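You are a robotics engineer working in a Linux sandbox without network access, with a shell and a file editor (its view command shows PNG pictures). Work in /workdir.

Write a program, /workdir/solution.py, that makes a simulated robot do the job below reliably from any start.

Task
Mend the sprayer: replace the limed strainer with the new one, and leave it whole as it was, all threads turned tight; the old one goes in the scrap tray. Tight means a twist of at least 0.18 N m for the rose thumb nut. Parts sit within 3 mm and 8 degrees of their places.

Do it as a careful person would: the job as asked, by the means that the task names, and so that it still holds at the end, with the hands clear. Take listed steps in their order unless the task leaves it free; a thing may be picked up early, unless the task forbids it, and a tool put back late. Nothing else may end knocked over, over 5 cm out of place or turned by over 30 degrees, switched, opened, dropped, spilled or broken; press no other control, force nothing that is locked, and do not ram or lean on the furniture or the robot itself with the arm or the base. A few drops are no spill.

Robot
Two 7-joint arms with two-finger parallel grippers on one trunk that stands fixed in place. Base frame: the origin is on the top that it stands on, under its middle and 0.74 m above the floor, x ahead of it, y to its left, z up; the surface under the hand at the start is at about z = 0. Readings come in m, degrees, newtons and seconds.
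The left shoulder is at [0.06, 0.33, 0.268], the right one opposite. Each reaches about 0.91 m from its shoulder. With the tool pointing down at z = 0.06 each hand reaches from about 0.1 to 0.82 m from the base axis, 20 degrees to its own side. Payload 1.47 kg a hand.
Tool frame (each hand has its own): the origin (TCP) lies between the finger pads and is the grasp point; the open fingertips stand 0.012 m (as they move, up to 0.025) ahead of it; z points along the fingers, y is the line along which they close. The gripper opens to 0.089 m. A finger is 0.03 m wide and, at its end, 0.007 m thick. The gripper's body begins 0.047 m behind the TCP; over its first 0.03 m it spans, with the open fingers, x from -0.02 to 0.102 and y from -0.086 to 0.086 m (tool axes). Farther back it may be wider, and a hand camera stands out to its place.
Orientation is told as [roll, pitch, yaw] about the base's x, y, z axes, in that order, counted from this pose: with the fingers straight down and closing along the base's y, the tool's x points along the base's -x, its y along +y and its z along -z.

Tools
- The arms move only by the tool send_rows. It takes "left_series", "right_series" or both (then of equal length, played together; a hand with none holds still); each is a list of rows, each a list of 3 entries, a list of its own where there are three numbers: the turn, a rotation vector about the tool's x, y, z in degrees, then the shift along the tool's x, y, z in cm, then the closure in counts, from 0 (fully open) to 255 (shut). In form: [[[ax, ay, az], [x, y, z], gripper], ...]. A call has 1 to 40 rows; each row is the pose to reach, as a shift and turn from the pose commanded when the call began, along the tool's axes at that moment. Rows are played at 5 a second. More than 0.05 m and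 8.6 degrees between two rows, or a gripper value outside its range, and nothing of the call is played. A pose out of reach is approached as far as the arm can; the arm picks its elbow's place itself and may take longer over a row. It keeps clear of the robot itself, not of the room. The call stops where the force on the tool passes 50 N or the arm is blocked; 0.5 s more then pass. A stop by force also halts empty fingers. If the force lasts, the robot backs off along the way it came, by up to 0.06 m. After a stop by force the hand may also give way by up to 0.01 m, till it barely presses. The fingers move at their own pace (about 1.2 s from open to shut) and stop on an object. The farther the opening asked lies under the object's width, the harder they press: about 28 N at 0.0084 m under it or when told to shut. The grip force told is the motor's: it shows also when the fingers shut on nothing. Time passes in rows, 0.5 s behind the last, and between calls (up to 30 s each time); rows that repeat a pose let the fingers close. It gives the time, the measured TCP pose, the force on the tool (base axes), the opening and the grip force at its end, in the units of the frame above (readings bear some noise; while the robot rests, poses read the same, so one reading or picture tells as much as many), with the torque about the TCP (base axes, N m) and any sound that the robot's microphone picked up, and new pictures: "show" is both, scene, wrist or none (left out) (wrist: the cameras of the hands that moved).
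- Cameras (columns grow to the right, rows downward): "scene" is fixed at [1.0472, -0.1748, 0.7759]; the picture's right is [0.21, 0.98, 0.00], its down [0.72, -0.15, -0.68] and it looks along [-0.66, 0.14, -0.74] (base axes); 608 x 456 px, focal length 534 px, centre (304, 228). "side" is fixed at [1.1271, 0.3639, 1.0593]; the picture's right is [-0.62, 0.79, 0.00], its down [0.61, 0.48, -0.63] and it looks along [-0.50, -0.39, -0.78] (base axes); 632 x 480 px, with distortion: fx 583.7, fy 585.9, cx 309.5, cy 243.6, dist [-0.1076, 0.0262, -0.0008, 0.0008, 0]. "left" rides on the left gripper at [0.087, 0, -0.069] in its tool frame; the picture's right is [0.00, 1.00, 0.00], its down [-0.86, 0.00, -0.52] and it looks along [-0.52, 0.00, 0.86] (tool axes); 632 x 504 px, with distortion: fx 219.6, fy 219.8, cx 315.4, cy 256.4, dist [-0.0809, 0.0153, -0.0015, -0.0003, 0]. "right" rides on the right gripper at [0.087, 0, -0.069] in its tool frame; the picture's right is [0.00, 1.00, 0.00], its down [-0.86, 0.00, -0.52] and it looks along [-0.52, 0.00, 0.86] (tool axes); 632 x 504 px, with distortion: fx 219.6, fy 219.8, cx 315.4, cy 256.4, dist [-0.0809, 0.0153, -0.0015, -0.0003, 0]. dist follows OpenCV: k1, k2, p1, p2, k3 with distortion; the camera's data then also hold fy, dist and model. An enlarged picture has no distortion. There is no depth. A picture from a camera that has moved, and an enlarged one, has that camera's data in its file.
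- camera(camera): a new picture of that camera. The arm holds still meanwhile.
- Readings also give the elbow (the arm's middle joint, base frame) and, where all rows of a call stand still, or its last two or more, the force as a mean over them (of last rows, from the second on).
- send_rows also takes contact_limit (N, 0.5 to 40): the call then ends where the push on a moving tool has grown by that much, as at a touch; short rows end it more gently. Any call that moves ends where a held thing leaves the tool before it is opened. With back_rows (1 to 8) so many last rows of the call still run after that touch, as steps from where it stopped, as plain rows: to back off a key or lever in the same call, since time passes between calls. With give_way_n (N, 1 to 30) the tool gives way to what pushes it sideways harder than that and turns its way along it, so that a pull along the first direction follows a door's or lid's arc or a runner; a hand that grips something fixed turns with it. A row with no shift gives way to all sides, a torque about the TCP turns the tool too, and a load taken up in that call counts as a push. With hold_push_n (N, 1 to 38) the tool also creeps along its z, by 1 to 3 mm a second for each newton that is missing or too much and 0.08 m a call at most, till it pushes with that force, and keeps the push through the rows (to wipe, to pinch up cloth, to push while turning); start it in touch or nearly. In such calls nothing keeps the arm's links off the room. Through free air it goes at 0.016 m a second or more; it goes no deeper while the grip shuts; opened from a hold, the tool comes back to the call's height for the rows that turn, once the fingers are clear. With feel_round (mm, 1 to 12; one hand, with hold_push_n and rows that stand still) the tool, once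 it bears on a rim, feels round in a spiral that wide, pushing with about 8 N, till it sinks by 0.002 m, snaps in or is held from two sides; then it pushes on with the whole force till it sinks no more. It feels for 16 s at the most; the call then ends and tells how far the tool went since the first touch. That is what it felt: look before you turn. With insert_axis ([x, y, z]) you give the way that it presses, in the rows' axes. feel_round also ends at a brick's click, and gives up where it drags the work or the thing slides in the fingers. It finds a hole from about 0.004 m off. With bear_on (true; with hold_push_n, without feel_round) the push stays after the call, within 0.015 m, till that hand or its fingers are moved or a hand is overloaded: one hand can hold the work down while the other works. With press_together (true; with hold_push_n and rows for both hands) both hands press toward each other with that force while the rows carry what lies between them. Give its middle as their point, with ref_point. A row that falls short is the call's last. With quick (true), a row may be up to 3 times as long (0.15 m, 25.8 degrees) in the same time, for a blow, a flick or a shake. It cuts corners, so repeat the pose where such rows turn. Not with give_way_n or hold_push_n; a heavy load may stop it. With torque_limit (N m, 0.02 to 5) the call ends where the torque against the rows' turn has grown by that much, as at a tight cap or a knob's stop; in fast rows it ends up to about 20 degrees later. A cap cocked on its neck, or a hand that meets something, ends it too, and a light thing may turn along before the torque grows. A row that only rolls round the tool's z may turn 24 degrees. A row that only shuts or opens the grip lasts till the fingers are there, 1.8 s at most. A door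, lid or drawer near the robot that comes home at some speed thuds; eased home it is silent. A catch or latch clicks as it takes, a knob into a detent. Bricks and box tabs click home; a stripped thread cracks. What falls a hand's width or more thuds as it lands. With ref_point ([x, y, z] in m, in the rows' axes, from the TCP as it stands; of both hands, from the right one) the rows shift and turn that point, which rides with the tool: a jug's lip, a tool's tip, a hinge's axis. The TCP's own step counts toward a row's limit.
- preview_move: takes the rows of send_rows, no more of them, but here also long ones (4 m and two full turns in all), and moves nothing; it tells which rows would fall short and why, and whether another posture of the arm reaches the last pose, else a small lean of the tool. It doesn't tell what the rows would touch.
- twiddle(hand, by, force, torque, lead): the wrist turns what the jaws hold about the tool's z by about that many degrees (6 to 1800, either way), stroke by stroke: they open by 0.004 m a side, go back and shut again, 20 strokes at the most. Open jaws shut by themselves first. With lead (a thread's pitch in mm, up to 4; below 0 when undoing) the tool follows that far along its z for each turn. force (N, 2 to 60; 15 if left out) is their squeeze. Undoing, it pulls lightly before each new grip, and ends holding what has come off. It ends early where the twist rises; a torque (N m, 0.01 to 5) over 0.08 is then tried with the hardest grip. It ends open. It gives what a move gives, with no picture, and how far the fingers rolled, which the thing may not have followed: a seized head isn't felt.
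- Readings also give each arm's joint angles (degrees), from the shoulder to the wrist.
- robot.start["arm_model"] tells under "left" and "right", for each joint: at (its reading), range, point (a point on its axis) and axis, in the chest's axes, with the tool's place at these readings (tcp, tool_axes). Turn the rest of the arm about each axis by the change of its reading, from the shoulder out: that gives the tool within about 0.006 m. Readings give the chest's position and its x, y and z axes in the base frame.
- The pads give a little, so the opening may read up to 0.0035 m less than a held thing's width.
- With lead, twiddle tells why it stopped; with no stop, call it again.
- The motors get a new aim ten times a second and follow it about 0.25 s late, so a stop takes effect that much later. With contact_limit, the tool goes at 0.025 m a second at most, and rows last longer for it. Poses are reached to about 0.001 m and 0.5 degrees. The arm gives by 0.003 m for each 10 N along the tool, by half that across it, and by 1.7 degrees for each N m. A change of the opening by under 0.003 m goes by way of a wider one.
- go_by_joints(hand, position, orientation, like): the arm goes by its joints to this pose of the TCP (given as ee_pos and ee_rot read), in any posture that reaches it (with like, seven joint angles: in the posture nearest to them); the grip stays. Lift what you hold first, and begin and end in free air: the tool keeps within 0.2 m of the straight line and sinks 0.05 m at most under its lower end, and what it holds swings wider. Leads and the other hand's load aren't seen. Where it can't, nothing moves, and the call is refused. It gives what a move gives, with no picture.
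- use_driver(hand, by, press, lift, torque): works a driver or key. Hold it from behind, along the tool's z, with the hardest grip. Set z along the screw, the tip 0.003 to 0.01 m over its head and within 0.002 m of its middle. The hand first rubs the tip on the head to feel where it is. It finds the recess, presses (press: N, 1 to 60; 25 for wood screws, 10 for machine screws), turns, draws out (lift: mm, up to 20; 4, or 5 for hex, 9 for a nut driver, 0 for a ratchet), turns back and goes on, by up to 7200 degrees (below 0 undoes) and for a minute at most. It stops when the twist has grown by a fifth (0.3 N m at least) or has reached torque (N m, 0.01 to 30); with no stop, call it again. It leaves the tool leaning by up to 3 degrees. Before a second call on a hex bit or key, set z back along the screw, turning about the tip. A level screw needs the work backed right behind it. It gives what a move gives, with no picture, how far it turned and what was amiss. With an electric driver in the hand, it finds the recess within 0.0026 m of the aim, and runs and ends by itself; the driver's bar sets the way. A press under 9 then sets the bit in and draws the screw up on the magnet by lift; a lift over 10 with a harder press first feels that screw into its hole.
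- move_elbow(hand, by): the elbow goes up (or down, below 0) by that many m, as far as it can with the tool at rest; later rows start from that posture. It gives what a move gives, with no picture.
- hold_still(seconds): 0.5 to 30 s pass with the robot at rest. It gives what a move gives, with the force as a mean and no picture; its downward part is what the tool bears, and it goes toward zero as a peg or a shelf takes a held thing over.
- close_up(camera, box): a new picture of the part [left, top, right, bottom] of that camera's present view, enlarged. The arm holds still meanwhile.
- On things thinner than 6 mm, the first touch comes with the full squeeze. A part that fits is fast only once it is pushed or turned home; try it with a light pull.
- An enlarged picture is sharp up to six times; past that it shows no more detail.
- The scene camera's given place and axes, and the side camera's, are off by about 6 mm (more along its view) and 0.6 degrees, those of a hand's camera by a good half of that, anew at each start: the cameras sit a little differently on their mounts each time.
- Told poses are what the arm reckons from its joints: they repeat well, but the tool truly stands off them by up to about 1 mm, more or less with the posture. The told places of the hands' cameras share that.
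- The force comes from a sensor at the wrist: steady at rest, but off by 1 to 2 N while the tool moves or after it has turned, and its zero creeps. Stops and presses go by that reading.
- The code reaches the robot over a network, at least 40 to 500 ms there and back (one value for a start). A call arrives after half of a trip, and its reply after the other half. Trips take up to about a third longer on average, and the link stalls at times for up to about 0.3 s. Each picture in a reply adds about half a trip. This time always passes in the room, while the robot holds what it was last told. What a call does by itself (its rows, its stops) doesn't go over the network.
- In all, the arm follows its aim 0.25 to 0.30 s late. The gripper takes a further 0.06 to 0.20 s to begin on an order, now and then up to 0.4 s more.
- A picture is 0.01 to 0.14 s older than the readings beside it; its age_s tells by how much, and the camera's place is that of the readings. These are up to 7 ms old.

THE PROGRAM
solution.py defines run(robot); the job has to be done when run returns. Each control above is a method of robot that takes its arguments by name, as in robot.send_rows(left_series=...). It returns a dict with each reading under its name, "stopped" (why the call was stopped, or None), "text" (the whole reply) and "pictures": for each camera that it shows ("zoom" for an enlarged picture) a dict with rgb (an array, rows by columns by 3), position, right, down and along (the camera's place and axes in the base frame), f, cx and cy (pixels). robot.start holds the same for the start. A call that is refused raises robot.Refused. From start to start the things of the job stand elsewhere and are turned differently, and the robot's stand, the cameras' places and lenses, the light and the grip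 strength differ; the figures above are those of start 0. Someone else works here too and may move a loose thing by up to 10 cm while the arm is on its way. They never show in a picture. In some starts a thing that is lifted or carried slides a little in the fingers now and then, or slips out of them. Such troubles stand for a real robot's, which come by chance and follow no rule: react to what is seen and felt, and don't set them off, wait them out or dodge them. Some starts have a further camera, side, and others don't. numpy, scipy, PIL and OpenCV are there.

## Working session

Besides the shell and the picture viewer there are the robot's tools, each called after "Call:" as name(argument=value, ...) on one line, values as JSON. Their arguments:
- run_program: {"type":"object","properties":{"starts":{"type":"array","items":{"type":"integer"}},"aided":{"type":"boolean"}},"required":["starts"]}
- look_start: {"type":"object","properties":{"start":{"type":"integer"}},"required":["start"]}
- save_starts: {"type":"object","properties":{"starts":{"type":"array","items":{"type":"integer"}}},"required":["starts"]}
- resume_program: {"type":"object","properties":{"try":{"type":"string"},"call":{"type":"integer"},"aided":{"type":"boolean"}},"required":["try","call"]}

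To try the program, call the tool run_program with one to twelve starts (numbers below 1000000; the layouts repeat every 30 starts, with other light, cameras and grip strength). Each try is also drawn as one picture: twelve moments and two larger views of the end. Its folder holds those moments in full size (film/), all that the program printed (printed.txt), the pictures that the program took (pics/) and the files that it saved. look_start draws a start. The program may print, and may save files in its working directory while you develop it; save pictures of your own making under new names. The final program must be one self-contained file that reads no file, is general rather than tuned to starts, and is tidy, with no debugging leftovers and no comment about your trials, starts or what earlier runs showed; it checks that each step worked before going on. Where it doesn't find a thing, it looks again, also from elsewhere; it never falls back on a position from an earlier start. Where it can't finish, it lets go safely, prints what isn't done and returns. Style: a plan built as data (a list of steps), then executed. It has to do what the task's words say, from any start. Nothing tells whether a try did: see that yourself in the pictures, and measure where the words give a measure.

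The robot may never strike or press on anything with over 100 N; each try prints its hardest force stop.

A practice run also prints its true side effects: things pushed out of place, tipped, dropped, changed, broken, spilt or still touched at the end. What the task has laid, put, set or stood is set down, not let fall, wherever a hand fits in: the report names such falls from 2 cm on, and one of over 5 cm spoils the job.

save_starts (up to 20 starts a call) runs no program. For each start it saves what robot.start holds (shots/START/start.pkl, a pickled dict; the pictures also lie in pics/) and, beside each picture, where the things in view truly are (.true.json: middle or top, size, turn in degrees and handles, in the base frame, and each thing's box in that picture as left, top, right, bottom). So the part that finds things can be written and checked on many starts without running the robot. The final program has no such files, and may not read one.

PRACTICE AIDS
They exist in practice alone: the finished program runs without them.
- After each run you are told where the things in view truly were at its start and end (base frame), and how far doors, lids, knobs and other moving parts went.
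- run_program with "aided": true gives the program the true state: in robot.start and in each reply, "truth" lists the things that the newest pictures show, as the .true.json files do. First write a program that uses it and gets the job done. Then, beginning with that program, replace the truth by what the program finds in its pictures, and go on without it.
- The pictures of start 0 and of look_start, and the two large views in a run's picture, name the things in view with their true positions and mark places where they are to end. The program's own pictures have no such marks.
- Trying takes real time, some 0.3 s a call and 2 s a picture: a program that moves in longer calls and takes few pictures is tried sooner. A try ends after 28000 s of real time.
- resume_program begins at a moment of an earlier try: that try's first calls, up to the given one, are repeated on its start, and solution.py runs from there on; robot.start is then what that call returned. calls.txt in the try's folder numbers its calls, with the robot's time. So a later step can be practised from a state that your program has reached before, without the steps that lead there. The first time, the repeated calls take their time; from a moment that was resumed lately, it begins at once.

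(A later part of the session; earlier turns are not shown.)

Call:
run_program(starts=[1,2,3,4,6,16], aided=true)

```text
start 1: the program ran to its end; ended at 375 s after 234 calls; force stops 0; side effects: none; picture: runs/008_start1/film.png
truly, at the start (base frame, m): new strainer middle [0.843, -0.002, 0.011], turned -98.0 degrees; spray rose middle [0.6, 0.05, 0.092], turned 90.0 degrees; rose thumb nut middle [0.6, 0.05, 0.116], turned 90.0 degrees; gun scrap top [0.243, 0.124, 0.004], turned 163.0 degrees; leaflet middle [0.462, -0.145, 0.133], turned 176.0 degrees; scrap tray middle [0.243, 0.124, 0.014], turned 163.0 degrees
truly, at the end (base frame, m): new strainer middle [0.6, 0.05, 0.092], turned -88.0 degrees; spray rose middle [0.6, 0.049, 0.092], turned 96.0 degrees; rose thumb nut middle [0.6, 0.05, 0.116], turned -20.0 degrees; limed strainer middle [0.245, 0.124, 0.015], turned 47.0 degrees; gun scrap top [0.243, 0.124, 0.004], turned 163.0 degrees; leaflet middle [0.462, -0.145, 0.133], turned 176.0 degrees; scrap tray middle [0.243, 0.124, 0.014], turned 163.0 degrees
Done: find the things on the bench.
Done: measure the sprayer.
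Done: undo the thumb nut and lay it aside.
Done: lift the rose off and lay it aside.
Done: put the limed strainer in the scrap tray.
Done: put the new strainer on the stud.
Done: put the rose back.
Done: put the thumb nut back.
The thumb nut is down on the rose, turned to 0.30 N m.
Done: turn the thumb nut tight.
Done: take the hand clear.
cpu 15

start 2: the program ran to its end; ended at 193 s after 115 calls; force stops 0; side effects: none; picture: runs/008_start2/film.png
truly, at the start (base frame, m): new strainer middle [0.276, -0.047, 0.011], turned 39.0 degrees; spray rose middle [0.4, -0.05, 0.092], turned -90.0 degrees; rose thumb nut middle [0.4, -0.05, 0.116], turned -90.0 degrees; gun scrap top [0.709, -0.055, 0.004], turned -15.0 degrees; leaflet middle [0.354, 0.133, 0.133], turned 5.0 degrees
truly, at the end (base frame, m): new strainer middle [0.276, -0.047, 0.011], turned 39.0 degrees; spray rose middle [0.28, -0.17, 0.017], turned -93.0 degrees; rose thumb nut middle [0.4, -0.191, 0.008], turned 164.0 degrees; limed strainer middle [0.708, -0.049, 0.015], turned 164.0 degrees; gun scrap top [0.709, -0.055, 0.004], turned -15.0 degrees; scrap tray middle [0.709, -0.055, 0.014], turned -15.0 degrees; leaflet middle [0.354, 0.133, 0.133], turned 5.0 degrees
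Done: find the things on the bench.
Done: measure the sprayer.
Done: undo the thumb nut and lay it aside.
Done: lift the rose off and lay it aside.
Done: put the limed strainer in the scrap tray.
Setback while trying to put the new strainer on the stud: the hand cannot get at the new strainer.
Setback while trying to put the new strainer on the stud: the hand cannot get at the new strainer.
Setback while trying to put the new strainer on the stud: the hand cannot get at the new strainer.
Setback while trying to put the new strainer on the stud: the hand cannot get at the new strainer.
Setback while trying to put the new strainer on the stud: the hand cannot get at the new strainer.
Not done: put the new strainer on the stud; put the rose back; put the thumb nut back; turn the thumb nut tight.
cpu 18

start 3: the program ran to its end; ended at 408 s after 227 calls; force stops 0; side effects: none; picture: runs/008_start3/film.png
truly, at the start (base frame, m): new strainer middle [0.725, 0.104, 0.011], turned 160.0 degrees; spray rose middle [0.6, 0.05, 0.092], turned 90.0 degrees; rose thumb nut middle [0.6, 0.05, 0.116], turned 90.0 degrees; gun scrap top [0.303, 0.173, 0.004], turned 156.0 degrees; scrap tray middle [0.303, 0.173, 0.014], turned 156.0 degrees; leaflet middle [0.61, -0.139, 0.133], turned 175.0 degrees
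truly, at the end (base frame, m): new strainer middle [0.601, 0.05, 0.092], turned 152.0 degrees; spray rose middle [0.601, 0.05, 0.092], turned 94.0 degrees; rose thumb nut middle [0.6, 0.05, 0.116], turned -21.0 degrees; limed strainer middle [0.298, 0.175, 0.015], turned 41.0 degrees; gun scrap top [0.303, 0.173, 0.004], turned 156.0 degrees; leaflet middle [0.61, -0.139, 0.133], turned 175.0 degrees; scrap tray middle [0.303, 0.173, 0.014], turned 156.0 degrees
Done: find the things on the bench.
Done: measure the sprayer.
Done: undo the thumb nut and lay it aside.
Setback while trying to lift the rose off and lay it aside: the rose left the fingers.
Done: lift the rose off and lay it aside.
Done: put the limed strainer in the scrap tray.
Done: put the new strainer on the stud.
Done: put the rose back.
Done: put the thumb nut back.
The thumb nut is down on the rose, turned to 0.30 N m.
Done: turn the thumb nut tight.
Done: take the hand clear.
cpu 14

start 4: the program ran to its end; ended at 368 s after 213 calls; force stops 0; side effects: none; picture: runs/008_start4/film.png
truly, at the start (base frame, m): new strainer middle [0.246, 0.141, 0.011], turned -67.0 degrees; spray rose middle [0.2, 0.05, 0.092], turned -180.0 degrees; rose thumb nut middle [0.2, 0.05, 0.116], turned -180.0 degrees; gun scrap top [0.254, -0.271, 0.004], turned -76.0 degrees; leaflet middle [0.496, 0.052, 0.133], turned -100.0 degrees; scrap tray middle [0.254, -0.271, 0.014], turned -76.0 degrees
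truly, at the end (base frame, m): new strainer middle [0.2, 0.05, 0.092], turned -83.0 degrees; spray rose middle [0.2, 0.049, 0.092], turned -180.0 degrees; rose thumb nut middle [0.2, 0.05, 0.116], turned 50.0 degrees; limed strainer middle [0.258, -0.27, 0.015], turned 126.0 degrees; gun scrap top [0.254, -0.271, 0.004], turned -76.0 degrees; leaflet middle [0.496, 0.052, 0.133], turned -100.0 degrees
Done: find the things on the bench.
Done: measure the sprayer.
Done: undo the thumb nut and lay it aside.
Done: lift the rose off and lay it aside.
Done: put the limed strainer in the scrap tray.
Done: put the new strainer on the stud.
Done: put the rose back.
Done: put the thumb nut back.
The thumb nut is down on the rose, turned to 0.30 N m.
Done: turn the thumb nut tight.
Done: take the hand clear.
cpu 14

start 6: the program ran to its end; ended at 197 s after 146 calls; force stops 0; side effects: none; picture: runs/008_start6/film.png
truly, at the start (base frame, m): new strainer middle [0.214, -0.248, 0.011], turned 89.0 degrees; spray rose middle [0.1, -0.15, 0.092], turned 0.0 degrees; rose thumb nut middle [0.1, -0.15, 0.116], turned 0.0 degrees; gun scrap top [0.189, 0.155, 0.004], turned 118.0 degrees
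truly, at the end (base frame, m): new strainer middle [0.214, -0.248, 0.011], turned 89.0 degrees; spray rose middle [0.1, -0.15, 0.092], turned 0.0 degrees; rose thumb nut middle [0.28, -0.15, 0.008], turned -131.0 degrees; limed strainer middle [0.1, -0.15, 0.092], turned 0.0 degrees; gun scrap top [0.189, 0.155, 0.004], turned 118.0 degrees; scrap tray middle [0.189, 0.155, 0.014], turned 118.0 degrees; leaflet middle [-0.217, -0.072, 0.133], turned 74.0 degrees
Setback while trying to find the things on the bench: the leaflet is nowhere to be seen.
Done: find the things on the bench.
Done: measure the sprayer.
Done: undo the thumb nut and lay it aside.
Setback while trying to lift the rose off and lay it aside: the rose is not seen on the stud.
Setback while trying to lift the rose off and lay it aside: the rose is not seen on the stud.
Setback while trying to lift the rose off and lay it aside: the rose is not seen on the stud.
Setback while trying to lift the rose off and lay it aside: the rose is not seen on the stud.
Setback while trying to lift the rose off and lay it aside: the rose is not seen on the stud.
Not done: lift the rose off and lay it aside; put the limed strainer in the scrap tray; put the new strainer on the stud; put the rose back; put the thumb nut back; turn the thumb nut tight.
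cpu 26

start 16: the program ran to its end; ended at 483 s after 282 calls; force stops 0; side effects: none; picture: runs/008_start16/film.png
truly, at the start (base frame, m): new strainer middle [0.292, -0.151, 0.011], turned 78.0 degrees; spray rose middle [0.5, -0.05, 0.092], turned -90.0 degrees; rose thumb nut middle [0.5, -0.05, 0.116], turned -90.0 degrees; gun scrap top [0.847, -0.122, 0.004], turned 23.0 degrees; leaflet middle [0.537, 0.206, 0.133], turned 17.0 degrees
truly, at the end (base frame, m): new strainer middle [0.5, -0.05, 0.092], turned 75.0 degrees; spray rose middle [0.501, -0.05, 0.092], turned -90.0 degrees; rose thumb nut middle [0.5, -0.05, 0.116], turned -112.0 degrees; limed strainer middle [0.849, -0.123, 0.015], turned 119.0 degrees; gun scrap top [0.847, -0.122, 0.004], turned 23.0 degrees; leaflet middle [0.537, 0.206, 0.133], turned 17.0 degrees
Done: find the things on the bench.
Done: measure the sprayer.
Done: undo the thumb nut and lay it aside.
Done: lift the rose off and lay it aside.
Done: put the limed strainer in the scrap tray.
Done: put the new strainer on the stud.
Done: put the rose back.
Setback while trying to put the thumb nut back: the thumb nut left the fingers.
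Setback while trying to put the thumb nut back: the arm fell short of a pose.
Done: put the thumb nut back.
The thumb nut is down on the rose, turned to 0.31 N m.
Done: turn the thumb nut tight.
Done: take the hand clear.
cpu 19
```

```bash
cd /workdir; cat > lg <<'E'
#!/bin/bash
# lg run from to : compact log by call number
awk -v a=${2:-0} -v b=${3:-99999} '{n=substr($1,2)+0; if(n>=a&&n<=b)print}' /workdir/runs/$1/log.txt | sed -e "${Q:+b}" -e 's/ q \[[^]]*\]//' | sed -e 's/, / /g' -e "s/'//g" -e 's/  */ /g' -e 's/0\.\([0-9]\)/.\1/g' | cut -c1-${W:-200}
E
sed -i 's#s/0\\.\\(\[0-9\]\\)/.\\1/g#s/\\b0\\.\\([0-9]\\)/.\\1/g#' lg; chmod +x lg; cat lg; grep -h "###" runs/008_start1/log.txt; ./lg 008_start1 205
```

```text
#!/bin/bash
# lg run from to : compact log by call number
awk -v a=${2:-0} -v b=${3:-99999} '{n=substr($1,2)+0; if(n>=a&&n<=b)print}' /workdir/runs/$1/log.txt | sed -e "${Q:+b}" -e 's/ q \[[^]]*\]//' | sed -e 's/, / /g' -e "s/'//g" -e 's/  */ /g' -e 's/\b0\.\([0-9]\)/.\1/g' | cut -c1-${W:-200}
[4 8.7] ### Done: find the things on the bench.
[22 26.8] ### Done: measure the sprayer.
[74 133.7] ### Done: undo the thumb nut and lay it aside.
[92 158.1] ### Done: lift the rose off and lay it aside.
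[112 185.8] ### Done: put the limed strainer in the scrap tray.
[148 238.6] ### Done: put the new strainer on the stud.
[176 269.1] ### Done: put the rose back.
[196 290.5] ### Done: put the thumb nut back.
[232 372.3] ### The thumb nut is down on the rose, turned to 0.30 N m.
[232 372.3] ### Done: turn the thumb nut tight.
[234 374.9] ### Done: take the hand clear.
[234 374.9] ### cpu 15
[205 307.9] l 13 torque_=.1 [.5997 .0501 .1403] [-.1 -.3 17.1] F [3.1 1.0 -.4] Mz .03 w .0248 10.9
[205 307.9] TRUTH {rose thumb nut: ([.6 .05 .121] 0 -178.0)}
[206 311.4] l 13 [.5994 .0496 .1403] [.2 -.2 -72.5] F [.0 -.4 .1] Mz .01 w .0364 .1
[207 315.4] l 13 torque_=.1 [.6004 .0504 .139] [-.2 .0 17.6] F [3.5 1.2 -.3] Mz .02 w .0248 10.3
[207 315.4] TRUTH {rose thumb nut: ([.6 .05 .12] 0 -88.0)}
[208 318.8] l 13 [.5996 .0495 .1388] [.0 .0 -72.3] F [.6 -.1 -.1] Mz -.01 w .0364 .1
[209 322.8] l 13 torque_=.1 [.6001 .0502 .1379] [-.2 -.2 17.5] F [3.2 .8 -.5] Mz .02 w .0248 11.0
[209 322.8] TRUTH {rose thumb nut: ([.6 .05 .119] 0 2.0)}
[210 326.4] l 13 [.5995 .0499 .1383] [.2 -.3 -72.4] F [.3 .2 .0] Mz -.01 w .036 .2
[211 330.4] l 13 torque_=.1 [.5997 .0502 .1373] [-.2 -.1 17.4] F [3.2 .8 -.1] Mz .02 w .0248 11.1
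[211 330.4] TRUTH {rose thumb nut: ([.6 .05 .118] 0 92.0)}
[212 334.0] l 13 [.5999 .0504 .1384] [.1 -.3 -72.5] F [.1 .4 .2] Mz .0 w .036 .0
[213 337.6] l 13 torque_=.1 [.5995 .0501 .1369] [-.1 .0 17.5] F [.8 1.0 -.3] Mz -.03 w .0248 11.0
[213 337.6] TRUTH {rose thumb nut: ([.6 .05 .118] 0 -178.0)}
[214 341.1] l 13 [.5994 .0496 .137] [.2 -.2 -72.4] F [.2 -.2 .1] Mz .0 w .0364 .2
[215 345.6] l 13 torque_=.1 [.5999 .0501 .1359] [-.1 -.2 17.4] F [3.4 .4 -.5] Mz .01 w .0245 10.6
[215 345.6] TRUTH {rose thumb nut: ([.6 .05 .117] 0 -88.0)}
[216 348.9] l 13 [.5986 .0494 .1355] [.0 -.1 -72.5] F [-.1 .0 .0] Mz .0 w .036 .2
[217 353.3] l 13 torque_=.1 [.5995 .0502 .1346] [-.2 -.2 17.6] F [4.0 .2 -.3] Mz .08 w .0245 11.0
[217 353.3] TRUTH {rose thumb nut: ([.6 .05 .116] 0 2.0)}
[218 356.9] l 13 [.5997 .0505 .1356] [.0 -.2 -72.3] F [.1 -.2 -.1] Mz -.01 w .036 .1
[219 358.4] l 13 torque_=.1 [.5997 .0497 .1348] [.1 -.2 -77.1] F [1.0 -.7 -.3] Mz .01 w .0248 12.0 TORQ3
[219 358.4] TRUTH {rose thumb nut: ([.6 .05 .116] 0 -5.0)}
[220 359.8] l 2 [.5998 .05 .1347] [.1 -.2 -72.6] F [-.1 .0 .1] Mz .0 w .0364 .1
[221 360.6] l 1 [.5997 .0502 .1347] [.1 -.2 -72.6] F [-.1 .1 -.2] Mz .0 w .0364 .1
[222 363.0] l 2 [.5997 .0502 .1345] [.1 -.3 -78.6] F [1.6 -.1 -2.3] Mz .08 w .0248 28.3
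[222 363.0] TRUTH {rose thumb nut: ([.6 .05 .116] 0 -7.0)}
[223 363.8] l 1 [.5998 .0505 .1344] [.0 -.2 -81.3] F [1.2 -.5 -2.4] Mz .14 w .0248 28.0
[223 363.8] TRUTH {rose thumb nut: ([.6 .05 .116] 0 -9.0)}
[224 364.5] l 1 [.5998 .0506 .1344] [.0 -.2 -83.9] F [.4 -.1 -3.0] Mz .19 w .0248 28.0
[224 364.5] TRUTH {rose thumb nut: ([.6 .05 .116] 0 -12.0)}
[225 365.3] l 1 [.5998 .0507 .1344] [.0 -.2 -87.2] F [.3 .2 -3.1] Mz .19 w .0248 27.8
[225 365.3] TRUTH {rose thumb nut: ([.6 .05 .116] 0 -14.0)}
[226 366.1] l 1 [.5998 .0508 .1343] [.0 -.2 -89.9] F [.1 -.3 -3.3] Mz .23 w .0248 27.6
[226 366.1] TRUTH {rose thumb nut: ([.6 .05 .116] 0 -16.0)}
[227 366.9] l 1 [.5998 .0509 .1343] [.0 -.1 -93.0] F [.7 .0 -3.2] Mz .25 w .0245 27.7
[227 366.9] TRUTH {rose thumb nut: ([.6 .05 .116] 0 -18.0)}
[228 367.7] l 1 [.5999 .051 .1343] [.1 -.1 -95.9] F [2.5 .8 -3.3] Mz .3 w .0248 28.2
[228 367.7] TRUTH {rose thumb nut: ([.6 .05 .116] 0 -20.0)}
[229 370.1] l 1 [.5999 .051 .1332] [.0 .0 -96.5] F [.0 .0 .2] Mz -.01 w .0428 .1
[230 371.1] l 2 [.5993 .0506 .1656] [.1 -.1 -96.5] F [-.3 .2 .3] Mz .0 w .0428 .0
[231 372.3] l hold [.5994 .0507 .1652] [.0 .0 -96.5] F [.0 .0 -.1] Mz .01 w .0428 .0
[232 372.3] fit_part left thumb nut -> Fit([.5995 .05 .1192] [0. 0. 1.] e=.48 c=1.00) .1s
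[232 372.3] nut_height -> .1082 .1s
[232 372.3] ### The thumb nut is down on the rose turned to .30 N m.
[232 372.3] ### Done: turn the thumb nut tight.
[234 374.9] l 5 [.5487 .0754 .3295] [.0 .0 -96.5] F [-.1 .2 .2] Mz -.01 w .0428 .1
[234 374.9] ### Done: take the hand clear.
[234 374.9] ### cpu 15
```

```bash
cd /workdir; grep -h "###" runs/008_start3/log.txt; ./lg 008_start3 72 110
```

```text
[4 10.4] ### Done: find the things on the bench.
[22 32.4] ### Done: measure the sprayer.
[74 150.3] ### Done: undo the thumb nut and lay it aside.
[82 164.1] ### Setback while trying to lift the rose off and lay it aside: the rose left the fingers.
[104 195.4] ### Done: lift the rose off and lay it aside.
[124 226.6] ### Done: put the limed strainer in the scrap tray.
[148 261.1] ### Done: put the new strainer on the stud.
[168 291.1] ### Done: put the rose back.
[188 317.0] ### Done: put the thumb nut back.
[225 405.1] ### The thumb nut is down on the rose, turned to 0.30 N m.
[225 405.1] ### Done: turn the thumb nut tight.
[227 407.6] ### Done: take the hand clear.
[227 407.6] ### cpu 14
[72 149.0] l 3 [.6003 .1892 .079] [-.1 -.2 -59.5] F [.0 -.2 -.1] Mz .0 w .0429 .1
[73 150.3] l hold [.6004 .1893 .0789] [-.1 -.1 -59.5] F [.0 -.2 -.1] Mz .01 w .0429 .2
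[74 150.3] fit_resting left thumb nut -> Fit([.6007 .1891 .011 ] [0. 0. 1.] e=.53 c=.84) .1s
[74 150.3] ### Done: undo the thumb nut and lay it aside.
[76 153.2] l 6 [.5998 .0502 .1655] [-.1 .1 -72.5] F [-.2 -.3 .4] Mz .0 w .0748 .0
[76 153.2] hover_for rose -> (107.562 0) .0s
[77 154.5] l hold [.5996 .05 .1652] [-.2 .0 -72.5] F [.1 .0 .0] Mz .0 w .0748 .1
[78 154.5] fit_upright left rose -> Fit([.5997 .0496 .0915] [0. 0. 1.] e=.45 c=.67) .1s
[79 156.0] l 1 [.5996 .0501 .1653] [-.2 .0 -72.5] F [.0 -.2 .0] Mz .0 w .0748 .0
[80 159.6] l 14 contact=4 [.6001 .0495 .1052] [-.2 -.1 -72.5] F [.1 .0 .1] Mz .0 w .0748 .0
[81 161.2] l 1 [.6 .0496 .1053] [-.2 -.1 -72.5] F [-.2 .3 .1] Mz .0 w .0577 25.5
[82 164.1] l 14 contact=10 [.5999 .0495 .1508] [-.2 -.1 -72.5] F [.0 .0 -.1] Mz .0 w .0481 .0 stopped in row 11 (left hand): the held thing left the tool; the commanded pose is now the measured one
[82 164.1] TRUTH {spray rose: ([.599 .05 .092] 0 92.0)}
[82 164.1] ### Setback while trying to lift the rose off and lay it aside: the rose left the fingers.
[83 165.7] l 1 [.5997 .0493 .1507] [-.2 -.1 -72.5] F [.0 -.1 .0] Mz .0 w .0748 .1
[84 166.7] l 1 [.5999 .0492 .1679] [-.2 -.1 -72.5] F [.0 -.5 .1] Mz -.01 w .0748 .0
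[85 168.0] l hold [.5998 .0491 .1679] [-.2 -.1 -72.5] F [.1 -.2 -.1] Mz .0 w .0748 .0
[86 168.0] fit_upright left rose -> Fit([.599 .0498 .0915] [0. 0. 1.] e=.45 c=.66) .1s
[86 168.0] fit_upright left stud -> Fit([.5995 .0499 .1155] [0. 0. 1.] e=.40 c=.76) .1s
[86 168.0] is_on_stud rose -> True [.5995 .0499 0. ] .2s
[88 170.0] l 1 [.5996 .0497 .1649] [-.2 -.1 -72.5] F [.3 -.2 -.1] Mz .0 w .0748 .0
[88 170.0] hover_for rose -> (107.564 0) .0s
[89 171.4] l hold [.5996 .0499 .1649] [-.2 -.1 -72.5] F [.1 -.2 .0] Mz -.01 w .0748 .0
[90 171.4] fit_upright left rose -> Fit([.5991 .0499 .0915] [0. 0. 1.] e=.45 c=.68) .1s
[91 172.8] l 1 [.5996 .0499 .1649] [-.2 -.1 -72.5] F [.1 -.2 .0] Mz -.01 w .0748 .1
[92 176.4] l 14 contact=4 [.5989 .0503 .1057] [-.2 .0 -72.5] F [.1 .4 .0] Mz .01 w .0748 .1
[93 178.1] l 1 [.5987 .0508 .1057] [.1 .0 -72.4] F [.3 .6 .2] Mz .01 w .0577 24.7
[93 178.1] TRUTH {spray rose: ([.599 .05 .092] 0 93.0)}
[94 181.7] l 14 contact=10 [.5986 .0499 .1735] [.1 .0 -72.5] F [-.1 -.1 -.7] Mz .0 w .0571 24.5
[94 181.7] TRUTH {spray rose: ([.599 .049 .146] 0 93.0)}
[95 183.0] l hold [.5985 .0499 .1731] [.0 .0 -72.5] F [.0 .1 -.7] Mz .0 w .0571 24.7
[96 183.0] fit_held left rose -> Fit([.5988 .0487 .1458] [-0. 0. 1.] e=.48 c=.80) .3s
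[96 183.0] inspect_load -> True ([-.0013 -.0001 .0273] [ .0034 0. -1. ]) .3s
[98 186.4] l 8 [.4781 .2117 .0844] [.0 .4 -61.0] F [-.1 .0 -.8] Mz .0 w .0571 24.6
[98 186.4] TRUTH {spray rose: ([.479 .211 .057] 1 105.0)}
[99 188.4] l 6 contact=3 [.4786 .2114 .0582] [.0 .4 -61.0] F [.2 .3 -.7] Mz .01 w .0571 24.8
[99 188.4] TRUTH {spray rose: ([.479 .211 .031] 1 105.0)}
[100 191.2] l 11 contact=3 [.4797 .211 .0437] [.0 .4 -61.0] F [-.1 -.2 .5] Mz .0 w .0571 24.6 STOP10
[100 191.2] TRUTH {spray rose: ([.48 .211 .017] 0 105.0)}
[101 192.6] l 1 [.4797 .2111 .0437] [.0 .4 -61.0] F [-.1 -.2 .0] Mz .0 w .0748 .0
[102 194.0] l 3 [.4788 .2111 .0936] [.2 .2 -61.0] F [-.1 -.1 -.2] Mz .0 w .0748 .1
[103 195.4] l hold [.4789 .2111 .0936] [.1 .3 -61.0] F [.0 -.1 .0] Mz -.01 w .0748 .0
[104 195.4] fit_resting left rose -> Fit([.4795 .2105 .0165] [0. 0. 1.] e=.49 c=.56) .1s
[104 195.4] ### Done: lift the rose off and lay it aside.
[104 195.4] tray_tilt -> (0 .1734) .1s
[106 198.4] l 7 [.5993 .0501 .1692] [.1 .1 -72.3] F [-.1 -.2 -.1] Mz -.01 w .0415 .0
[106 198.4] hover_for limed strainer -> (107.564 0) .0s
[107 199.8] l hold [.5994 .0502 .1696] [.1 -.1 -72.3] F [-.1 -.2 .0] Mz -.01 w .0415 .1
[108 199.8] fit_upright left limed strainer -> Fit([.5996 .0501 .092 ] [0. 0. 1.] e=.43 c=.97) .1s
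[109 201.2] l 1 [.5994 .0502 .1696] [.1 .0 -72.3] F [-.1 -.1 .0] Mz -.01 w .0415 .1
[110 204.8] l 14 contact=4 [.6001 .0504 .1102] [.0 .0 -72.4] F [.1 .0 .0] Mz .0 w .0415 .1
```

```bash
cd /workdir; grep -h "###" runs/008_start16/log.txt;  W=400 ./lg 008_start16 176 250
```

```text
[4 11.0] ### Done: find the things on the bench.
[22 32.7] ### Done: measure the sprayer.
[74 146.2] ### Done: undo the thumb nut and lay it aside.
[92 173.7] ### Done: lift the rose off and lay it aside.
[116 214.2] ### Done: put the limed strainer in the scrap tray.
[138 249.6] ### Done: put the new strainer on the stud.
[158 281.4] ### Done: put the rose back.
[166 293.0] ### Setback while trying to put the thumb nut back: the thumb nut left the fingers.
[207 348.0] ### Setback while trying to put the thumb nut back: the arm fell short of a pose.
[243 390.3] ### Done: put the thumb nut back.
[280 480.2] ### The thumb nut is down on the rose, turned to 0.31 N m.
[280 480.2] ### Done: turn the thumb nut tight.
[282 482.7] ### Done: take the hand clear.
[282 482.7] ### cpu 19
[176 304.3] r hold [.4087 -.0976 .0799] [.2 -.1 147.3] F [-.2 -.1 -.2] Mz -.01 w .0424 .1
[177 304.3] fit_resting right thumb nut -> Fit([ .3993 -.0837 .0127] [ .84 -.54 0. ] e=.46 c=1.00) .4s
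[179 306.3] r 1 [.3994 -.0833 .08] [.2 .0 147.3] F [.0 -.3 .0] Mz -.01 w .0424 .0
[179 306.3] hover_for thumb nut -> (-32.9977 0) .0s
[180 307.6] r hold [.3996 -.0835 .08] [.2 -.1 147.3] F [.2 -.1 -.2] Mz -.01 w .0424 .1
[181 307.6] fit_resting right thumb nut -> Fit([ .3996 -.0834 .0127] [ .84 -.55 0. ] e=.47 c=.98) .4s
[182 309.4] r 1 [.3996 -.0835 .08] [.2 -.1 146.8] F [.1 -.2 -.5] Mz .0 w .0424 .1
[183 312.6] r 12 contact=4 [.3998 -.0836 .0301] [.2 -.1 146.8] F [.1 .1 .4] Mz .01 w .0424 .0
[184 314.1] r 1 [.3997 -.0835 .0303] [.2 -.1 146.8] F [-.2 -.1 .3] Mz .01 w .0249 23.0
[185 315.3] r 2 [.3998 -.0833 .0599] [.0 .1 146.8] F [-.1 -.2 -.2] Mz .01 w .0249 23.6
[185 315.3] TRUTH {rose thumb nut: ([.397 -.081 .042] 90 -123.0)}
[186 316.6] r hold [.3999 -.0832 .0598] [.1 .1 146.8] F [-.3 -.2 -.6] Mz .0 w .0249 23.7
[187 316.6] fit_held right thumb nut -> Fit([ .3999 -.083 .0425] [ .84 -.55 0. ] e=.42 c=.70) .3s
[187 316.6] inspect_load -> True ([-.0001 -.0002 .0173] [ 1. -0. -.0017]) .4s
[189 318.7] r 1 [.3802 -.0911 .0704] [.0 .0 148.9] F [-.2 -.1 -.7] Mz .0 w .0249 24.0
[189 318.7] TRUTH {rose thumb nut: ([.377 -.089 .053] 90 -121.0)}
[190 320.7] r 6 contact=3 [.3796 -.0904 .0439] [.0 .0 149.5] F [-.1 -.2 -.5] Mz .0 w .0249 23.5
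[190 320.7] TRUTH {rose thumb nut: ([.377 -.089 .026] 90 -121.0)}
[191 323.4] r 11 contact=3 [.3801 -.0907 .0302] [.0 .0 149.4] F [.0 .3 .7] Mz .0 w .0249 23.8 STOP10
[191 323.4] TRUTH {rose thumb nut: ([.377 -.089 .013] 90 -121.0)}
[192 324.7] r 1 [.3801 -.0907 .0301] [.0 .0 149.4] F [.3 .3 .4] Mz .0 w .0428 .1
[192 324.7] TRUTH {rose thumb nut: ([.375 -.093 .013] 90 -121.0)}
[193 326.1] r 3 [.3798 -.0899 .0801] [-.1 .0 149.4] F [.1 .5 .1] Mz -.01 w .0428 .1
[195 328.2] r 5 [.4076 -.1072 .0762] [-.1 -30.2 149.3] F [-.9 .3 .4] Mz -.03 w .0428 .0
[195 328.2] hover_for thumb nut -> (-30.6 -30) .0s
[196 329.6] r hold [.4076 -.1072 .0763] [-.1 -30.2 149.2] F [-.9 .3 .3] Mz -.02 w .0428 .0
[197 329.6] fit_resting right thumb nut -> Fit([ .3765 -.0935 .0127] [ .87 -.49 0. ] e=.41 c=.86) .3s
[198 331.3] r 1 [.4053 -.1094 .0758] [-.1 -30.2 150.7] F [-.9 .2 .0] Mz -.04 w .0428 .1
[199 334.4] r 12 contact=4 [.3833 -.0975 .0318] [.0 -30.2 150.7] F [.1 -.4 .2] Mz -.03 w .0428 .0
[200 336.0] r 1 [.3834 -.0975 .032] [-.1 -30.2 150.7] F [-.2 -.5 .2] Mz -.03 w .0256 24.7
[200 336.0] TRUTH {rose thumb nut: ([.375 -.093 .013] 90 -120.0)}
[201 337.2] r 2 [.3825 -.0971 .062] [-.1 -30.2 150.8] F [.0 -.2 -.3] Mz -.01 w .0256 24.0
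[201 337.2] TRUTH {rose thumb nut: ([.374 -.093 .043] 90 -120.0)}
[202 338.5] r hold [.3828 -.0974 .0616] [-.1 -30.2 150.7] F [.1 -.3 -.3] Mz -.01 w .0256 24.4
[202 338.5] TRUTH {rose thumb nut: ([.374 -.093 .042] 90 -120.0)}
[203 338.5] fit_held right thumb nut -> Fit([ .3758 -.0936 .0423] [ .87 -.49 -0. ] e=.44 c=.46) .3s
[203 338.5] inspect_load -> True ([.0028 .0002 .0207] [ .8643 -0. -.503 ]) .3s
[204 338.5] preview right hand would fall short: row 29 30 (row 29: joint 5 at its end (1 is at the shoulder); short by .016 m and .0 degrees; another posture of the arm reaches the last pose)
[206 346.4] r 29 [.3651 -.0831 .0655] [.2 60.0 -140.8] F [3.1 .5 -.2] Mz .23 w .0256 23.7
[206 346.4] TRUTH {rose thumb nut: ([.38 -.07 .056] 1 -80.0)}
[207 348.0] r 6 contact=3 [.3656 -.0821 .0538] [.6 59.5 -140.5] F [-.1 .1 -.5] Mz -.02 w .0256 23.6 right hand out of reach approached as far as the arm can: row 4 (row 4: joint 5 at its end (1 is at the shoulder); short by .006 m and .0 degrees)
[207 348.0] TRUTH {rose thumb nut: ([.38 -.07 .045] 1 -80.0)}
[207 348.0] ### Setback while trying to put the thumb nut back: the arm fell short of a pose.
[208 349.4] r hold [.3656 -.0819 .0538] [.6 59.5 -140.5] F [.1 .2 -.5] Mz -.03 w .0256 24.3
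[208 349.4] TRUTH {rose thumb nut: ([.38 -.069 .045] 1 -80.0)}
[209 349.4] fit_held right thumb nut -> Fit([ .3804 -.0696 .0457] [0. .01 1. ] e=.48 c=.50) .3s
[209 349.4] inspect_load -> True ([ .0028 -.0003 .0207] [ .8643 -0. -.503 ]) .3s
[210 349.4] preview right hand would fall short: row 3 4 (row 3: joint 5 at its end (1 is at the shoulder); short by .014 m and .0 degrees; another posture of the arm reaches the last pose)
[211 349.4] preview right hand would fall short: row 5 6 (row 5: joint 5 at its end (1 is at the shoulder); short by .014 m and .0 degrees; another posture of the arm reaches the last pose)
[212 349.4] preview right hand would fall short: row 5 7 8 (row 5: the arm would meet the robots body; short by .028 m and 4.0 degrees; another posture of the arm reaches the last pose)
[213 349.4] preview right hand would fall short: row 6 7 8 9 10 (row 6: the arm would meet the robots body; short by .014 m and 2.0 degrees; another posture of the arm reaches the last pose)
[214 349.4] preview right hand would fall short: row 2 6 7 8 9 10 (row 2: the arm would meet the robots body; short by .016 m and 2.0 degrees; another posture of the arm reaches the last pose)
[215 349.4] preview right hand would fall short: row 6 7 8 9 10 11 12 (row 6: the arm would meet the robots body; short by .025 m and 3.0 degrees; another posture of the arm reaches the last pose)
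[216 349.4] preview right hand would fall short: row 5 6 7 8 9 (row 5: the arm would meet the robots body; short by .029 m and 4.0 degrees; another posture of the arm reaches the last pose)
[217 349.4] preview right hand would fall short: row 6 7 8 9 10 11 (row 6: the arm would meet the robots body; short by .018 m and 2.0 degrees; another posture of the arm reaches the last pose)
[219 355.4] r 9 [.3611 -.0761 .066] [-.2 59.6 -163.1] F [.3 -.5 -.4] Mz .07 w .0256 24.7
[219 355.4] TRUTH {rose thumb nut: ([.379 -.07 .057] 1 -102.0)}
[220 357.3] r 6 contact=3 [.3617 -.0753 .0395] [-.2 59.6 -163.1] F [-.2 .4 -.3] Mz -.05 w .0256 24.1
[220 357.3] TRUTH {rose thumb nut: ([.38 -.069 .03] 1 -102.0)}
[221 360.1] r 11 contact=3 [.3618 -.0763 .0255] [-.2 59.6 -163.1] F [-.4 .3 .7] Mz -.01 w .0256 23.8 STOP10
[221 360.1] TRUTH {rose thumb nut: ([.38 -.07 .016] 1 -102.0)}
[222 361.4] r 1 [.3618 -.0763 .0255] [-.2 59.6 -163.1] F [-.2 -.1 -.1] Mz .01 w .0424 .0
[222 361.4] TRUTH {rose thumb nut: ([.376 -.068 .008] 0 -83.0)}
[223 362.8] r 3 [.3381 -.0839 .0689] [-.1 59.6 -163.0] F [.0 .2 -.5] Mz -.03 w .0424 .0
[225 367.5] r 18 [.3803 -.07 .0849] [-.2 .1 -126.0] F [-2.3 -.9 -.7] Mz -.02 w .0424 .1
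[225 367.5] hover_for thumb nut -> (54.0455 0) .0s
[226 368.9] r hold [.3802 -.0703 .0847] [-.2 .1 -126.1] F [-2.4 -.9 -.5] Mz -.02 w .0424 .0
[227 368.9] fit_resting right thumb nut -> Fit([ .3757 -.0678 .011 ] [0. 0. 1.] e=.55 c=.76) .1s
[228 370.3] r 1 [.3758 -.0681 .0847] [-.2 .1 -126.1] F [-2.3 -.6 -.4] Mz -.02 w .0424 .1
[229 373.7] r 13 contact=4 [.3752 -.0682 .0282] [-.2 .1 -126.1] F [.0 .0 -.1] Mz .01 w .0424 .0
[230 375.2] r 1 [.3749 -.068 .0283] [-.2 .1 -126.1] F [-.2 .1 .2] Mz .0 w .0249 23.4
[230 375.2] TRUTH {rose thumb nut: ([.375 -.067 .008] 0 -82.0)}
[231 376.4] r 2 [.3751 -.0686 .0586] [-.2 .1 -126.1] F [.1 .2 -.4] Mz .01 w .0249 23.6
[231 376.4] TRUTH {rose thumb nut: ([.375 -.068 .038] 0 -82.0)}
[233 378.8] r 7 [.4998 -.0496 .169] [-.1 -.1 -132.4] F [.1 .3 -.6] Mz .03 w .0249 23.0
[233 378.8] TRUTH {rose thumb nut: ([.5 -.049 .149] 0 -88.0)}
[234 380.2] r hold [.4995 -.05 .1692] [.0 .0 -132.4] F [-.3 -.1 -.6] Mz .0 w .0249 23.8
[235 380.2] fit_held right thumb nut -> Fit([ .4995 -.0497 .1519] [0. 0. 1.] e=.47 c=.50) .3s
[235 380.2] inspect_load -> True ([ .0003 -.0002 .0173] [ .0017 0. -1. ]) .3s
[236 381.8] r 1 [.4996 -.0508 .1615] [.0 .0 -132.4] F [.2 .1 -.5] Mz .0 w .0249 23.7
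[236 381.8] TRUTH {rose thumb nut: ([.5 -.05 .141] 0 -89.0)}
[237 384.6] r 10 contact=4 [.4999 -.0509 .1422] [-.1 .0 -132.4] F [-.3 .1 .0] Mz -.01 w .0249 23.9 STOP10
[237 384.6] TRUTH {rose thumb nut: ([.5 -.05 .122] 0 -88.0)}
[238 386.0] r hold [.4999 -.0509 .1422] [-.1 .0 -132.4] F [.0 .1 -.1] Mz .0 w .0249 23.6
[239 386.0] refine right thumb nut -> Fit([ .5003 -.0501 .1255] [0. 0. 1.] e=.45 c=.49) .1s
[239 386.0] slide_on -> True .1s
[240 387.8] r 1 [.4999 -.0509 .1421] [-.1 .0 -132.4] F [-.2 -.1 -.1] Mz .0 w .0431 .0
[241 389.0] r 2 [.4994 -.0506 .1682] [-.1 .0 -132.4] F [-.4 .2 -.1] Mz -.01 w .0428 .1
[242 390.3] r hold [.4996 -.0507 .1679] [-.1 .0 -132.4] F [-.1 -.1 -.1] Mz -.01 w .0431 .0
[243 390.3] fit_upright right thumb nut -> Fit([ .5003 -.0501 .1255] [0. 0. 1.] e=.55 c=.62) .1s
[243 390.3] is_on_stud thumb nut -> True [ .4999 -.0503 0. ] .1s
[243 390.3] ### Done: put the thumb nut back.
[245 392.1] r 1 [.5 -.0497 .165] [-.1 .0 -132.4] F [.2 -.1 -.1] Mz .0 w .0431 .1
[246 393.4] r hold [.5 -.0498 .1652] [-.1 .0 -132.4] F [.1 -.1 -.1] Mz -.01 w .0431 .0
[247 393.4] fit_part right thumb nut -> Fit([ .5002 -.0506 .1252] [0. 0. 1.] e=.54 c=.70) .1s
[247 393.4] nut_height -> .1142 .2s
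[248 395.9] r 6 contact=4 [.5 -.0512 .1427] [-.1 -.1 -132.4] F [-.1 .1 -.2] Mz .0 w .0428 .1
[249 398.2] r 7 [.5 -.0502 .1428] [-.1 -.2 -12.3] F [1.1 .1 -.3] Mz .01 w .0359 .1
[250 402.4] r 13 torque_=.1 [.5004 -.0508 .1418] [-.1 -.1 77.5] F [-1.4 -.3 2.2] Mz -.01 w .0249 11.9
[250 402.4] TRUTH {rose thumb nut: ([.5 -.05 .121] 0 2.0)}
```

```bash
cd /workdir; W=300 ./lg 008_start16 163 175; echo; cat runs/008_start2/state.txt | sed -n 5p | cut -c1-700; Q=1 W=300 ./lg 008_start2 108
```

```text
[163 287.1] r 1 [.3816 -.0707 .079] [-.2 .1 -126.3] F [.0 -.1 .1] Mz .0 w .0424 .0
[164 290.2] r 12 contact=4 [.3807 -.0709 .0282] [-.2 .1 -126.3] F [.1 .0 -.1] Mz .0 w .0424 .1
[165 291.8] r 1 [.3806 -.0708 .0282] [-.2 .1 -126.3] F [-.1 .0 .1] Mz .0 w .0249 23.8
[165 291.8] TRUTH {rose thumb nut: ([.38 -.071 .008] 0 -171.0)}
[166 293.0] r 2 [.3802 -.0716 .0583] [-.2 .2 -126.2] F [.0 .0 .0] Mz -.01 w .0152 .2
[166 293.0] TRUTH {rose thumb nut: ([.396 -.081 .013] 85 -129.0)}
[166 293.0] ### Setback while trying to put the thumb nut back: the thumb nut left the fingers.
[167 294.5] r 1 [.3804 -.0716 .0582] [-.2 .1 -126.2] F [.1 -.3 -.5] Mz -.01 w .0424 .1
[167 294.5] TRUTH {rose thumb nut: ([.397 -.082 .013] 90 -123.0)}
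[168 296.2] r 4 [.381 -.0709 .1293] [-.1 .2 -126.2] F [-.1 .1 -.3] Mz -.01 w .0424 .0
[169 297.6] r hold [.381 -.0708 .1292] [-.2 .1 -126.2] F [.1 .0 -.1] Mz -.01 w .0424 .1
[173 297.6] fit_resting scene thumb nut -> Fit([ .409 -.0972 .0127] [ .84 -.54 0. ] e=.47 c=.99) .4s
[175 302.9] r 11 [.4086 -.0973 .0799] [.2 -.1 147.4] F [-.2 -.1 .1] Mz -.01 w .0424 .1
[175 302.9] hover_for thumb nut -> (-32.7049 0) .0s

{'n': 112, 'what': 'put the limed strainer in the scrap tray', 'side': 'right', 'stud': [0.4000635794769342, -0.04987616467099005, 0.0], 'handle': 0.0, 'leaflet': [0.3657000000000007, 0.039600000000000725, 5.75], 'tray': [0.7105000000000009, -0.051249999999999296, 164.0], 'on': [], 'loose': {'new strainer': [[0.27771030077189307, -0.04857724248070192, 0.010999999999999954], [0.0, 0.0, 1.0]], 'thumb nut': [[0.401000190171849, -0.19060464464235502, 0.01100000000000001], [0.0, 0.0, 1.0]], 'rose': [[0.28006240382962877, -0.16973361386383254, 0.016500000000000015], [0.0, 0.0, 1.0]], 'limed strainer': [[0.7083305205604632, -0.04851821108534103, 0.014999999999999986], [0.0, 0.0, 1.0]]}, 'mount': [-
[108 179.1] r 11 contact=3 [.7087 -.0483 .0337] [.3 .1 -111.4] F [.0 -.1 .5] Mz .0 w .024 24.4 q [24 64 0 51 0 65 -45] STOP11
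[108 179.1] TRUTH {limed strainer: ([.709 -.048 .015] 0 164.0)}
[109 180.3] r 1 [.7082 -.0491 .0338] [.3 .1 -111.4] F [.0 .1 .1] Mz .0 w .0419 .0 q [24 63 0 51 0 65 -45]
[109 180.3] TRUTH {limed strainer: ([.708 -.049 .015] 0 164.0)}
[110 181.5] r 3 [.7083 -.0492 .0832] [.2 .1 -111.4] F [-.5 .1 -.5] Mz .0 w .0419 .1 q [23 60 0 49 0 71 -45]
[111 182.7] r hold [.7086 -.0493 .0837] [.3 .1 -111.4] F [.0 .1 .1] Mz .0 w .0419 .0 q [23 60 0 49 0 71 -45]
[112 182.7] fit_resting right limed strainer -> Fit([ .7083 -.0485 .015 ] [0. 0. 1.] e=.41 c=.48) .5s
[112 182.7] ### Done: put the limed strainer in the scrap tray.
[112 182.7] ### Setback while trying to put the new strainer on the stud: the hand cannot get at the new strainer.
[112 182.7] ### Setback while trying to put the new strainer on the stud: the hand cannot get at the new strainer.
[112 182.7] ### Setback while trying to put the new strainer on the stud: the hand cannot get at the new strainer.
[112 182.7] ### Setback while trying to put the new strainer on the stud: the hand cannot get at the new strainer.
[112 182.7] ### Setback while trying to put the new strainer on the stud: the hand cannot get at the new strainer.
[113 190.9] r 1 [.7085 -.0492 .0837] [.3 .2 -111.4] F [.0 .0 .0] Mz -.01 w .0568 .1 q [23 60 0 49 0 71 -45]
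[115 193.3] r 9 [.5648 -.1109 .329] [.0 .0 -111.5] F [.2 -.1 -.3] Mz .0 w .0568 .1 q [22 15 1 82 0 84 -45]
[115 193.3] ### Not done: put the new strainer on the stud; put the rose back; put the thumb nut back; turn the thumb nut tight.
[115 193.3] ### cpu 18
```

```bash
cd /workdir; ./lg 008_start6 0 85 | grep -v "fit_tray\|hold\|TRUTH"; Q=1 ./lg 008_start6 122 132
```

```text
[1 0] fit_upright side rose -> Fit([ .0939 -.1498 .0915] [0. 0. 1.] e=.41 c=1.00) .2s
[1 0] find_leaflet -> ((.2249 .1232 230.75) .0572) 3.0s
[4 0] find_leaflet -> ((-.2831 .0092 68.0) .0623) 2.1s
[6 8.9] l 11 [.3298 .2575 .6001] [-.3 -.2 31.0] F [-.3 -.5 -.9] Mz .0 w .0888 .1
[7 8.9] preview d fall short: row 12 13 14 15 16 17 18 19 20 21 22 23 24 (row 12: the arm would meet the robots body; short by .008 m and 113.0 degrees; another posture of the arm reaches the last pos
[8 8.9] preview ll short: row 12 13 14 15 16 17 18 19 20 21 22 23 24 25 (row 12: the arm would meet the robots body; short by .009 m and 119.0 degrees; another posture of the arm reaches the last pose
[9 8.9] preview and would fall short: row 23 24 25 26 27 28 29 30 31 32 33 (row 23: the arm would meet the robots body; short by .008 m and 170.0 degrees; another posture of the arm reaches the last p
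[10 8.9] preview would fall short: row 24 25 26 27 28 29 30 31 32 33 34 35 (row 24: the arm would meet the robots body; short by .008 m and 170.0 degrees; another posture of the arm reaches the last p
[12 14.3] r 21 [.1057 -.0846 .3303] [.1 .1 139.5] F [2.6 .7 .5] Mz -.01 w .0888 .2
[16 15.5] find_leaflet -> ((-.2831 .0092 68.0) .0658) 2.2s
[18 20.6] r 8 [.3211 -.0259 .3307] [.1 -.1 139.5] F [2.3 .5 1.0] Mz -.01 w .0888 .1
[22 21.7] find_leaflet -> ((-.2831 .0092 68.0) .0625) 2.0s
[24 29.4] r 23 [.321 -.027 .33] [.0 .2 -40.7] F [.9 .4 .6] Mz -.02 w .0888 .1
[28 30.6] find_leaflet -> ((-.0991 -.2008 146.75) .0962) 2.1s
[30 38.2] r 22 [.2891 -.0026 .3303] [.0 .1 144.9] F [2.4 .8 .8] Mz -.01 w .0888 .0
[34 39.4] find_leaflet -> ((-.2831 .0092 68.0) .0635) 2.0s
[35 39.4] preview right hand would fall short: row 23 (row 23: the arm would meet the robots body; short by .0 m and 44.0 degrees; another posture of the arm reaches the last pose)
[36 39.4] preview right hand would fall short: row 24 25 (row 24: the arm would meet the robots body; short by .0 m and 44.0 degrees; another posture of the arm reaches the last pose)
[36 39.4] ### Setback while trying to find the things on the bench: the leaflet is nowhere to be seen.
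[40 39.4] fit_upright right rose -> Fit([ .0983 -.1537 .0915] [0. 0. 1.] e=.40 c=.92) .2s
[40 39.4] find_leaflet -> ((.2233 .1213 231.0) .057) 2.5s
[43 39.4] find_leaflet -> ((.0213 -.1617 205.5) .062) 2.0s
[45 51.4] r 15 [.1132 -.0857 .3298] [-.1 .3 -102.2] F [2.0 .6 .8] Mz -.01 w .0888 .1
[49 52.6] find_leaflet -> ((-.1187 -.0997 72.25) .2175) 2.0s
[53 52.6] fit_resting scene new strainer -> Fit([ .205 -.2448 .011 ] [0. 0. 1.] e=.43 c=.86) .1s
[53 52.6] tray_tilt -> (15 1.2399) .3s
[53 52.6] tray_tilt -> (0 .1126) .1s
[53 52.6] choose_arm -> None right .4s
[53 52.6] ### Done: find the things on the bench.
[55 61.5] r 17 [.0986 -.1535 .215] [-.1 .0 32.9] F [-.7 -.2 -.1] Mz -.01 w .0888 .0
[57 62.7] fit_part right rose -> Fit([ .0975 -.1475 .092 ] [0. 0. 1.] e=.39 c=.34) .1s
[57 62.7] fit_upright right thumb nut -> Fit([ .0974 -.1475 .1195] [0. 0. 1.] e=.44 c=.95) .1s
[60 66.3] r 12 [.0981 -.1535 .1648] [.0 -.2 -57.3] F [1.3 .4 .7] Mz -.01 w .0888 .0
[62 67.4] fit_part right rose -> Fit([ .1024 -.1475 .092 ] [0. 0. 1.] e=.37 c=.32) .1s
[62 67.4] fit_upright right thumb nut -> Fit([ .1023 -.1475 .1195] [0. 0. 1.] e=.50 c=.93) .1s
[64 71.0] r 12 [.098 -.1539 .215] [.1 -.1 -147.4] F [2.4 .8 .8] Mz -.01 w .0888 .0
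[66 72.2] fit_part right rose -> Fit([ .1026 -.1522 .0926] [0. 0. 1.] e=.43 c=.52) .1s
[66 72.2] fit_upright right thumb nut -> Fit([ .1028 -.152 .1201] [0. 0. 1.] e=.50 c=.94) .1s
[69 76.2] r 12 [.0983 -.1539 .165] [.2 .0 122.4] F [2.2 .8 1.0] Mz .0 w .0888 .0
[71 77.4] fit_part right rose -> Fit([ .0976 -.1526 .0925] [0. 0. 1.] e=.39 c=.70) .2s
[71 77.4] fit_upright right thumb nut -> Fit([ .0977 -.1528 .12 ] [0. 0. 1.] e=.46 c=1.00) .1s
[71 77.4] solve_mount -> ([-.0032 .0004 .0012 -.0211 -.0505 .024 ] [ .1 -.15 .119] .0001) .0s
[71 77.4] find_handle -> (90.0 2.7505) .0s
[71 77.4] ### Done: measure the sprayer.
[73 79.2] r 1 [.0997 -.1492 .1648] [-.2 -.3 122.7] F [2.2 .6 1.0] Mz -.01 w .0432 .1
[75 80.4] fit_part right thumb nut -> Fit([ .1001 -.1498 .1192] [0. 0. 1.] e=.51 c=1.00) .1s
[75 80.4] nut_height -> .1082 .1s
[76 82.7] r 7 contact=4 [.1004 -.1498 .1368] [-.2 -.2 122.7] F [.0 .1 -.2] Mz .01 w .0432 .0
[77 84.1] r 2 [.1004 -.1498 .1368] [-.2 -.2 122.7] F [.0 .0 .0] Mz .01 w .0364 .0
[78 87.1] r 10 [.0999 -.1501 .1368] [-.1 .0 167.3] F [.5 1.0 .0] Mz .0 w .0256 27.9
[79 90.0] r 11 [.1 -.15 .1372] [.0 .0 32.5] F [-3.2 -.9 -.7] Mz .01 w .0256 27.8
[80 91.2] r 5 contact=5 [.1 -.15 .1372] [.0 .0 32.3] F [-.3 -.2 .0] Mz .0 w .0256 27.5 STOP3
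[81 92.0] r 1 [.1 -.15 .1372] [.0 .0 32.3] F [.6 -.4 .6] Mz -.02 w .0256 28.0
[82 95.6] r 13 [.1002 -.1499 .1373] [-.3 .0 122.3] F [2.6 1.0 .9] Mz .0 w .0355 .0
[83 99.2] r 13 [.1004 -.1498 .1384] [.0 -.1 32.6] F [-.4 -.3 .7] Mz -.02 w .0256 25.2
[84 100.6] r 5 contact=5 [.1004 -.1498 .1384] [.0 -.1 32.5] F [-.6 .3 .1] Mz .01 w .0256 25.3 STOP4
[85 101.4] r 1 [.1004 -.1498 .1383] [.0 .0 32.5] F [.2 -1.2 .3] Mz -.03 w .0256 25.1
[122 181.3] r hold [.28 -.1502 .0784] [.0 -.1 -5.6] F [-.1 .0 .0] Mz .0 w .0424 .1 q [71 -24 -36 164 -24 38 -118]
[123 181.3] fit_resting right thumb nut -> Fit([ .2799 -.15 .011 ] [0. 0. 1.] e=.50 c=.44) .1s
[123 181.3] ### Done: undo the thumb nut and lay it aside.
[125 183.7] r 7 [.1182 -.1385 .1652] [-.2 14.8 32.4] F [-.9 -.5 -.3] Mz .01 w .0756 .0 q [91 -47 -26 162 -9 74 -134]
[125 183.7] hover_for rose -> (212.488 15) .0s
[126 184.9] r hold [.1185 -.1382 .1653] [-.2 14.9 32.3] F [-.9 -.4 -.1] Mz .0 w .0756 .1 q [92 -47 -26 161 -9 74 -134]
[127 184.9] fit_upright right rose -> Fit([ .1002 -.1499 .0915] [0. 0. 1.] e=.36 c=.00) .1s
[127 184.9] ### Setback while trying to lift the rose off and lay it aside: the rose is not seen on the stud.
[129 186.1] r 1 [.1184 -.1382 .1653] [-.2 14.9 32.3] F [-.9 -.3 -.1] Mz .01 w .0756 .0 q [92 -47 -26 161 -9 74 -134]
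[129 186.1] hover_for rose -> (212.488 15) .0s
[130 187.2] r hold [.1184 -.1382 .1653] [-.2 14.9 32.3] F [-.8 -.4 -.2] Mz .0 w .0756 .1 q [92 -47 -26 161 -9 74 -134]
[131 187.2] fit_upright right rose -> Fit([ .1001 -.1499 .0915] [0. 0. 1.] e=.36 c=.00) .1s
[131 187.2] ### Setback while trying to lift the rose off and lay it aside: the rose is not seen on the stud.
```

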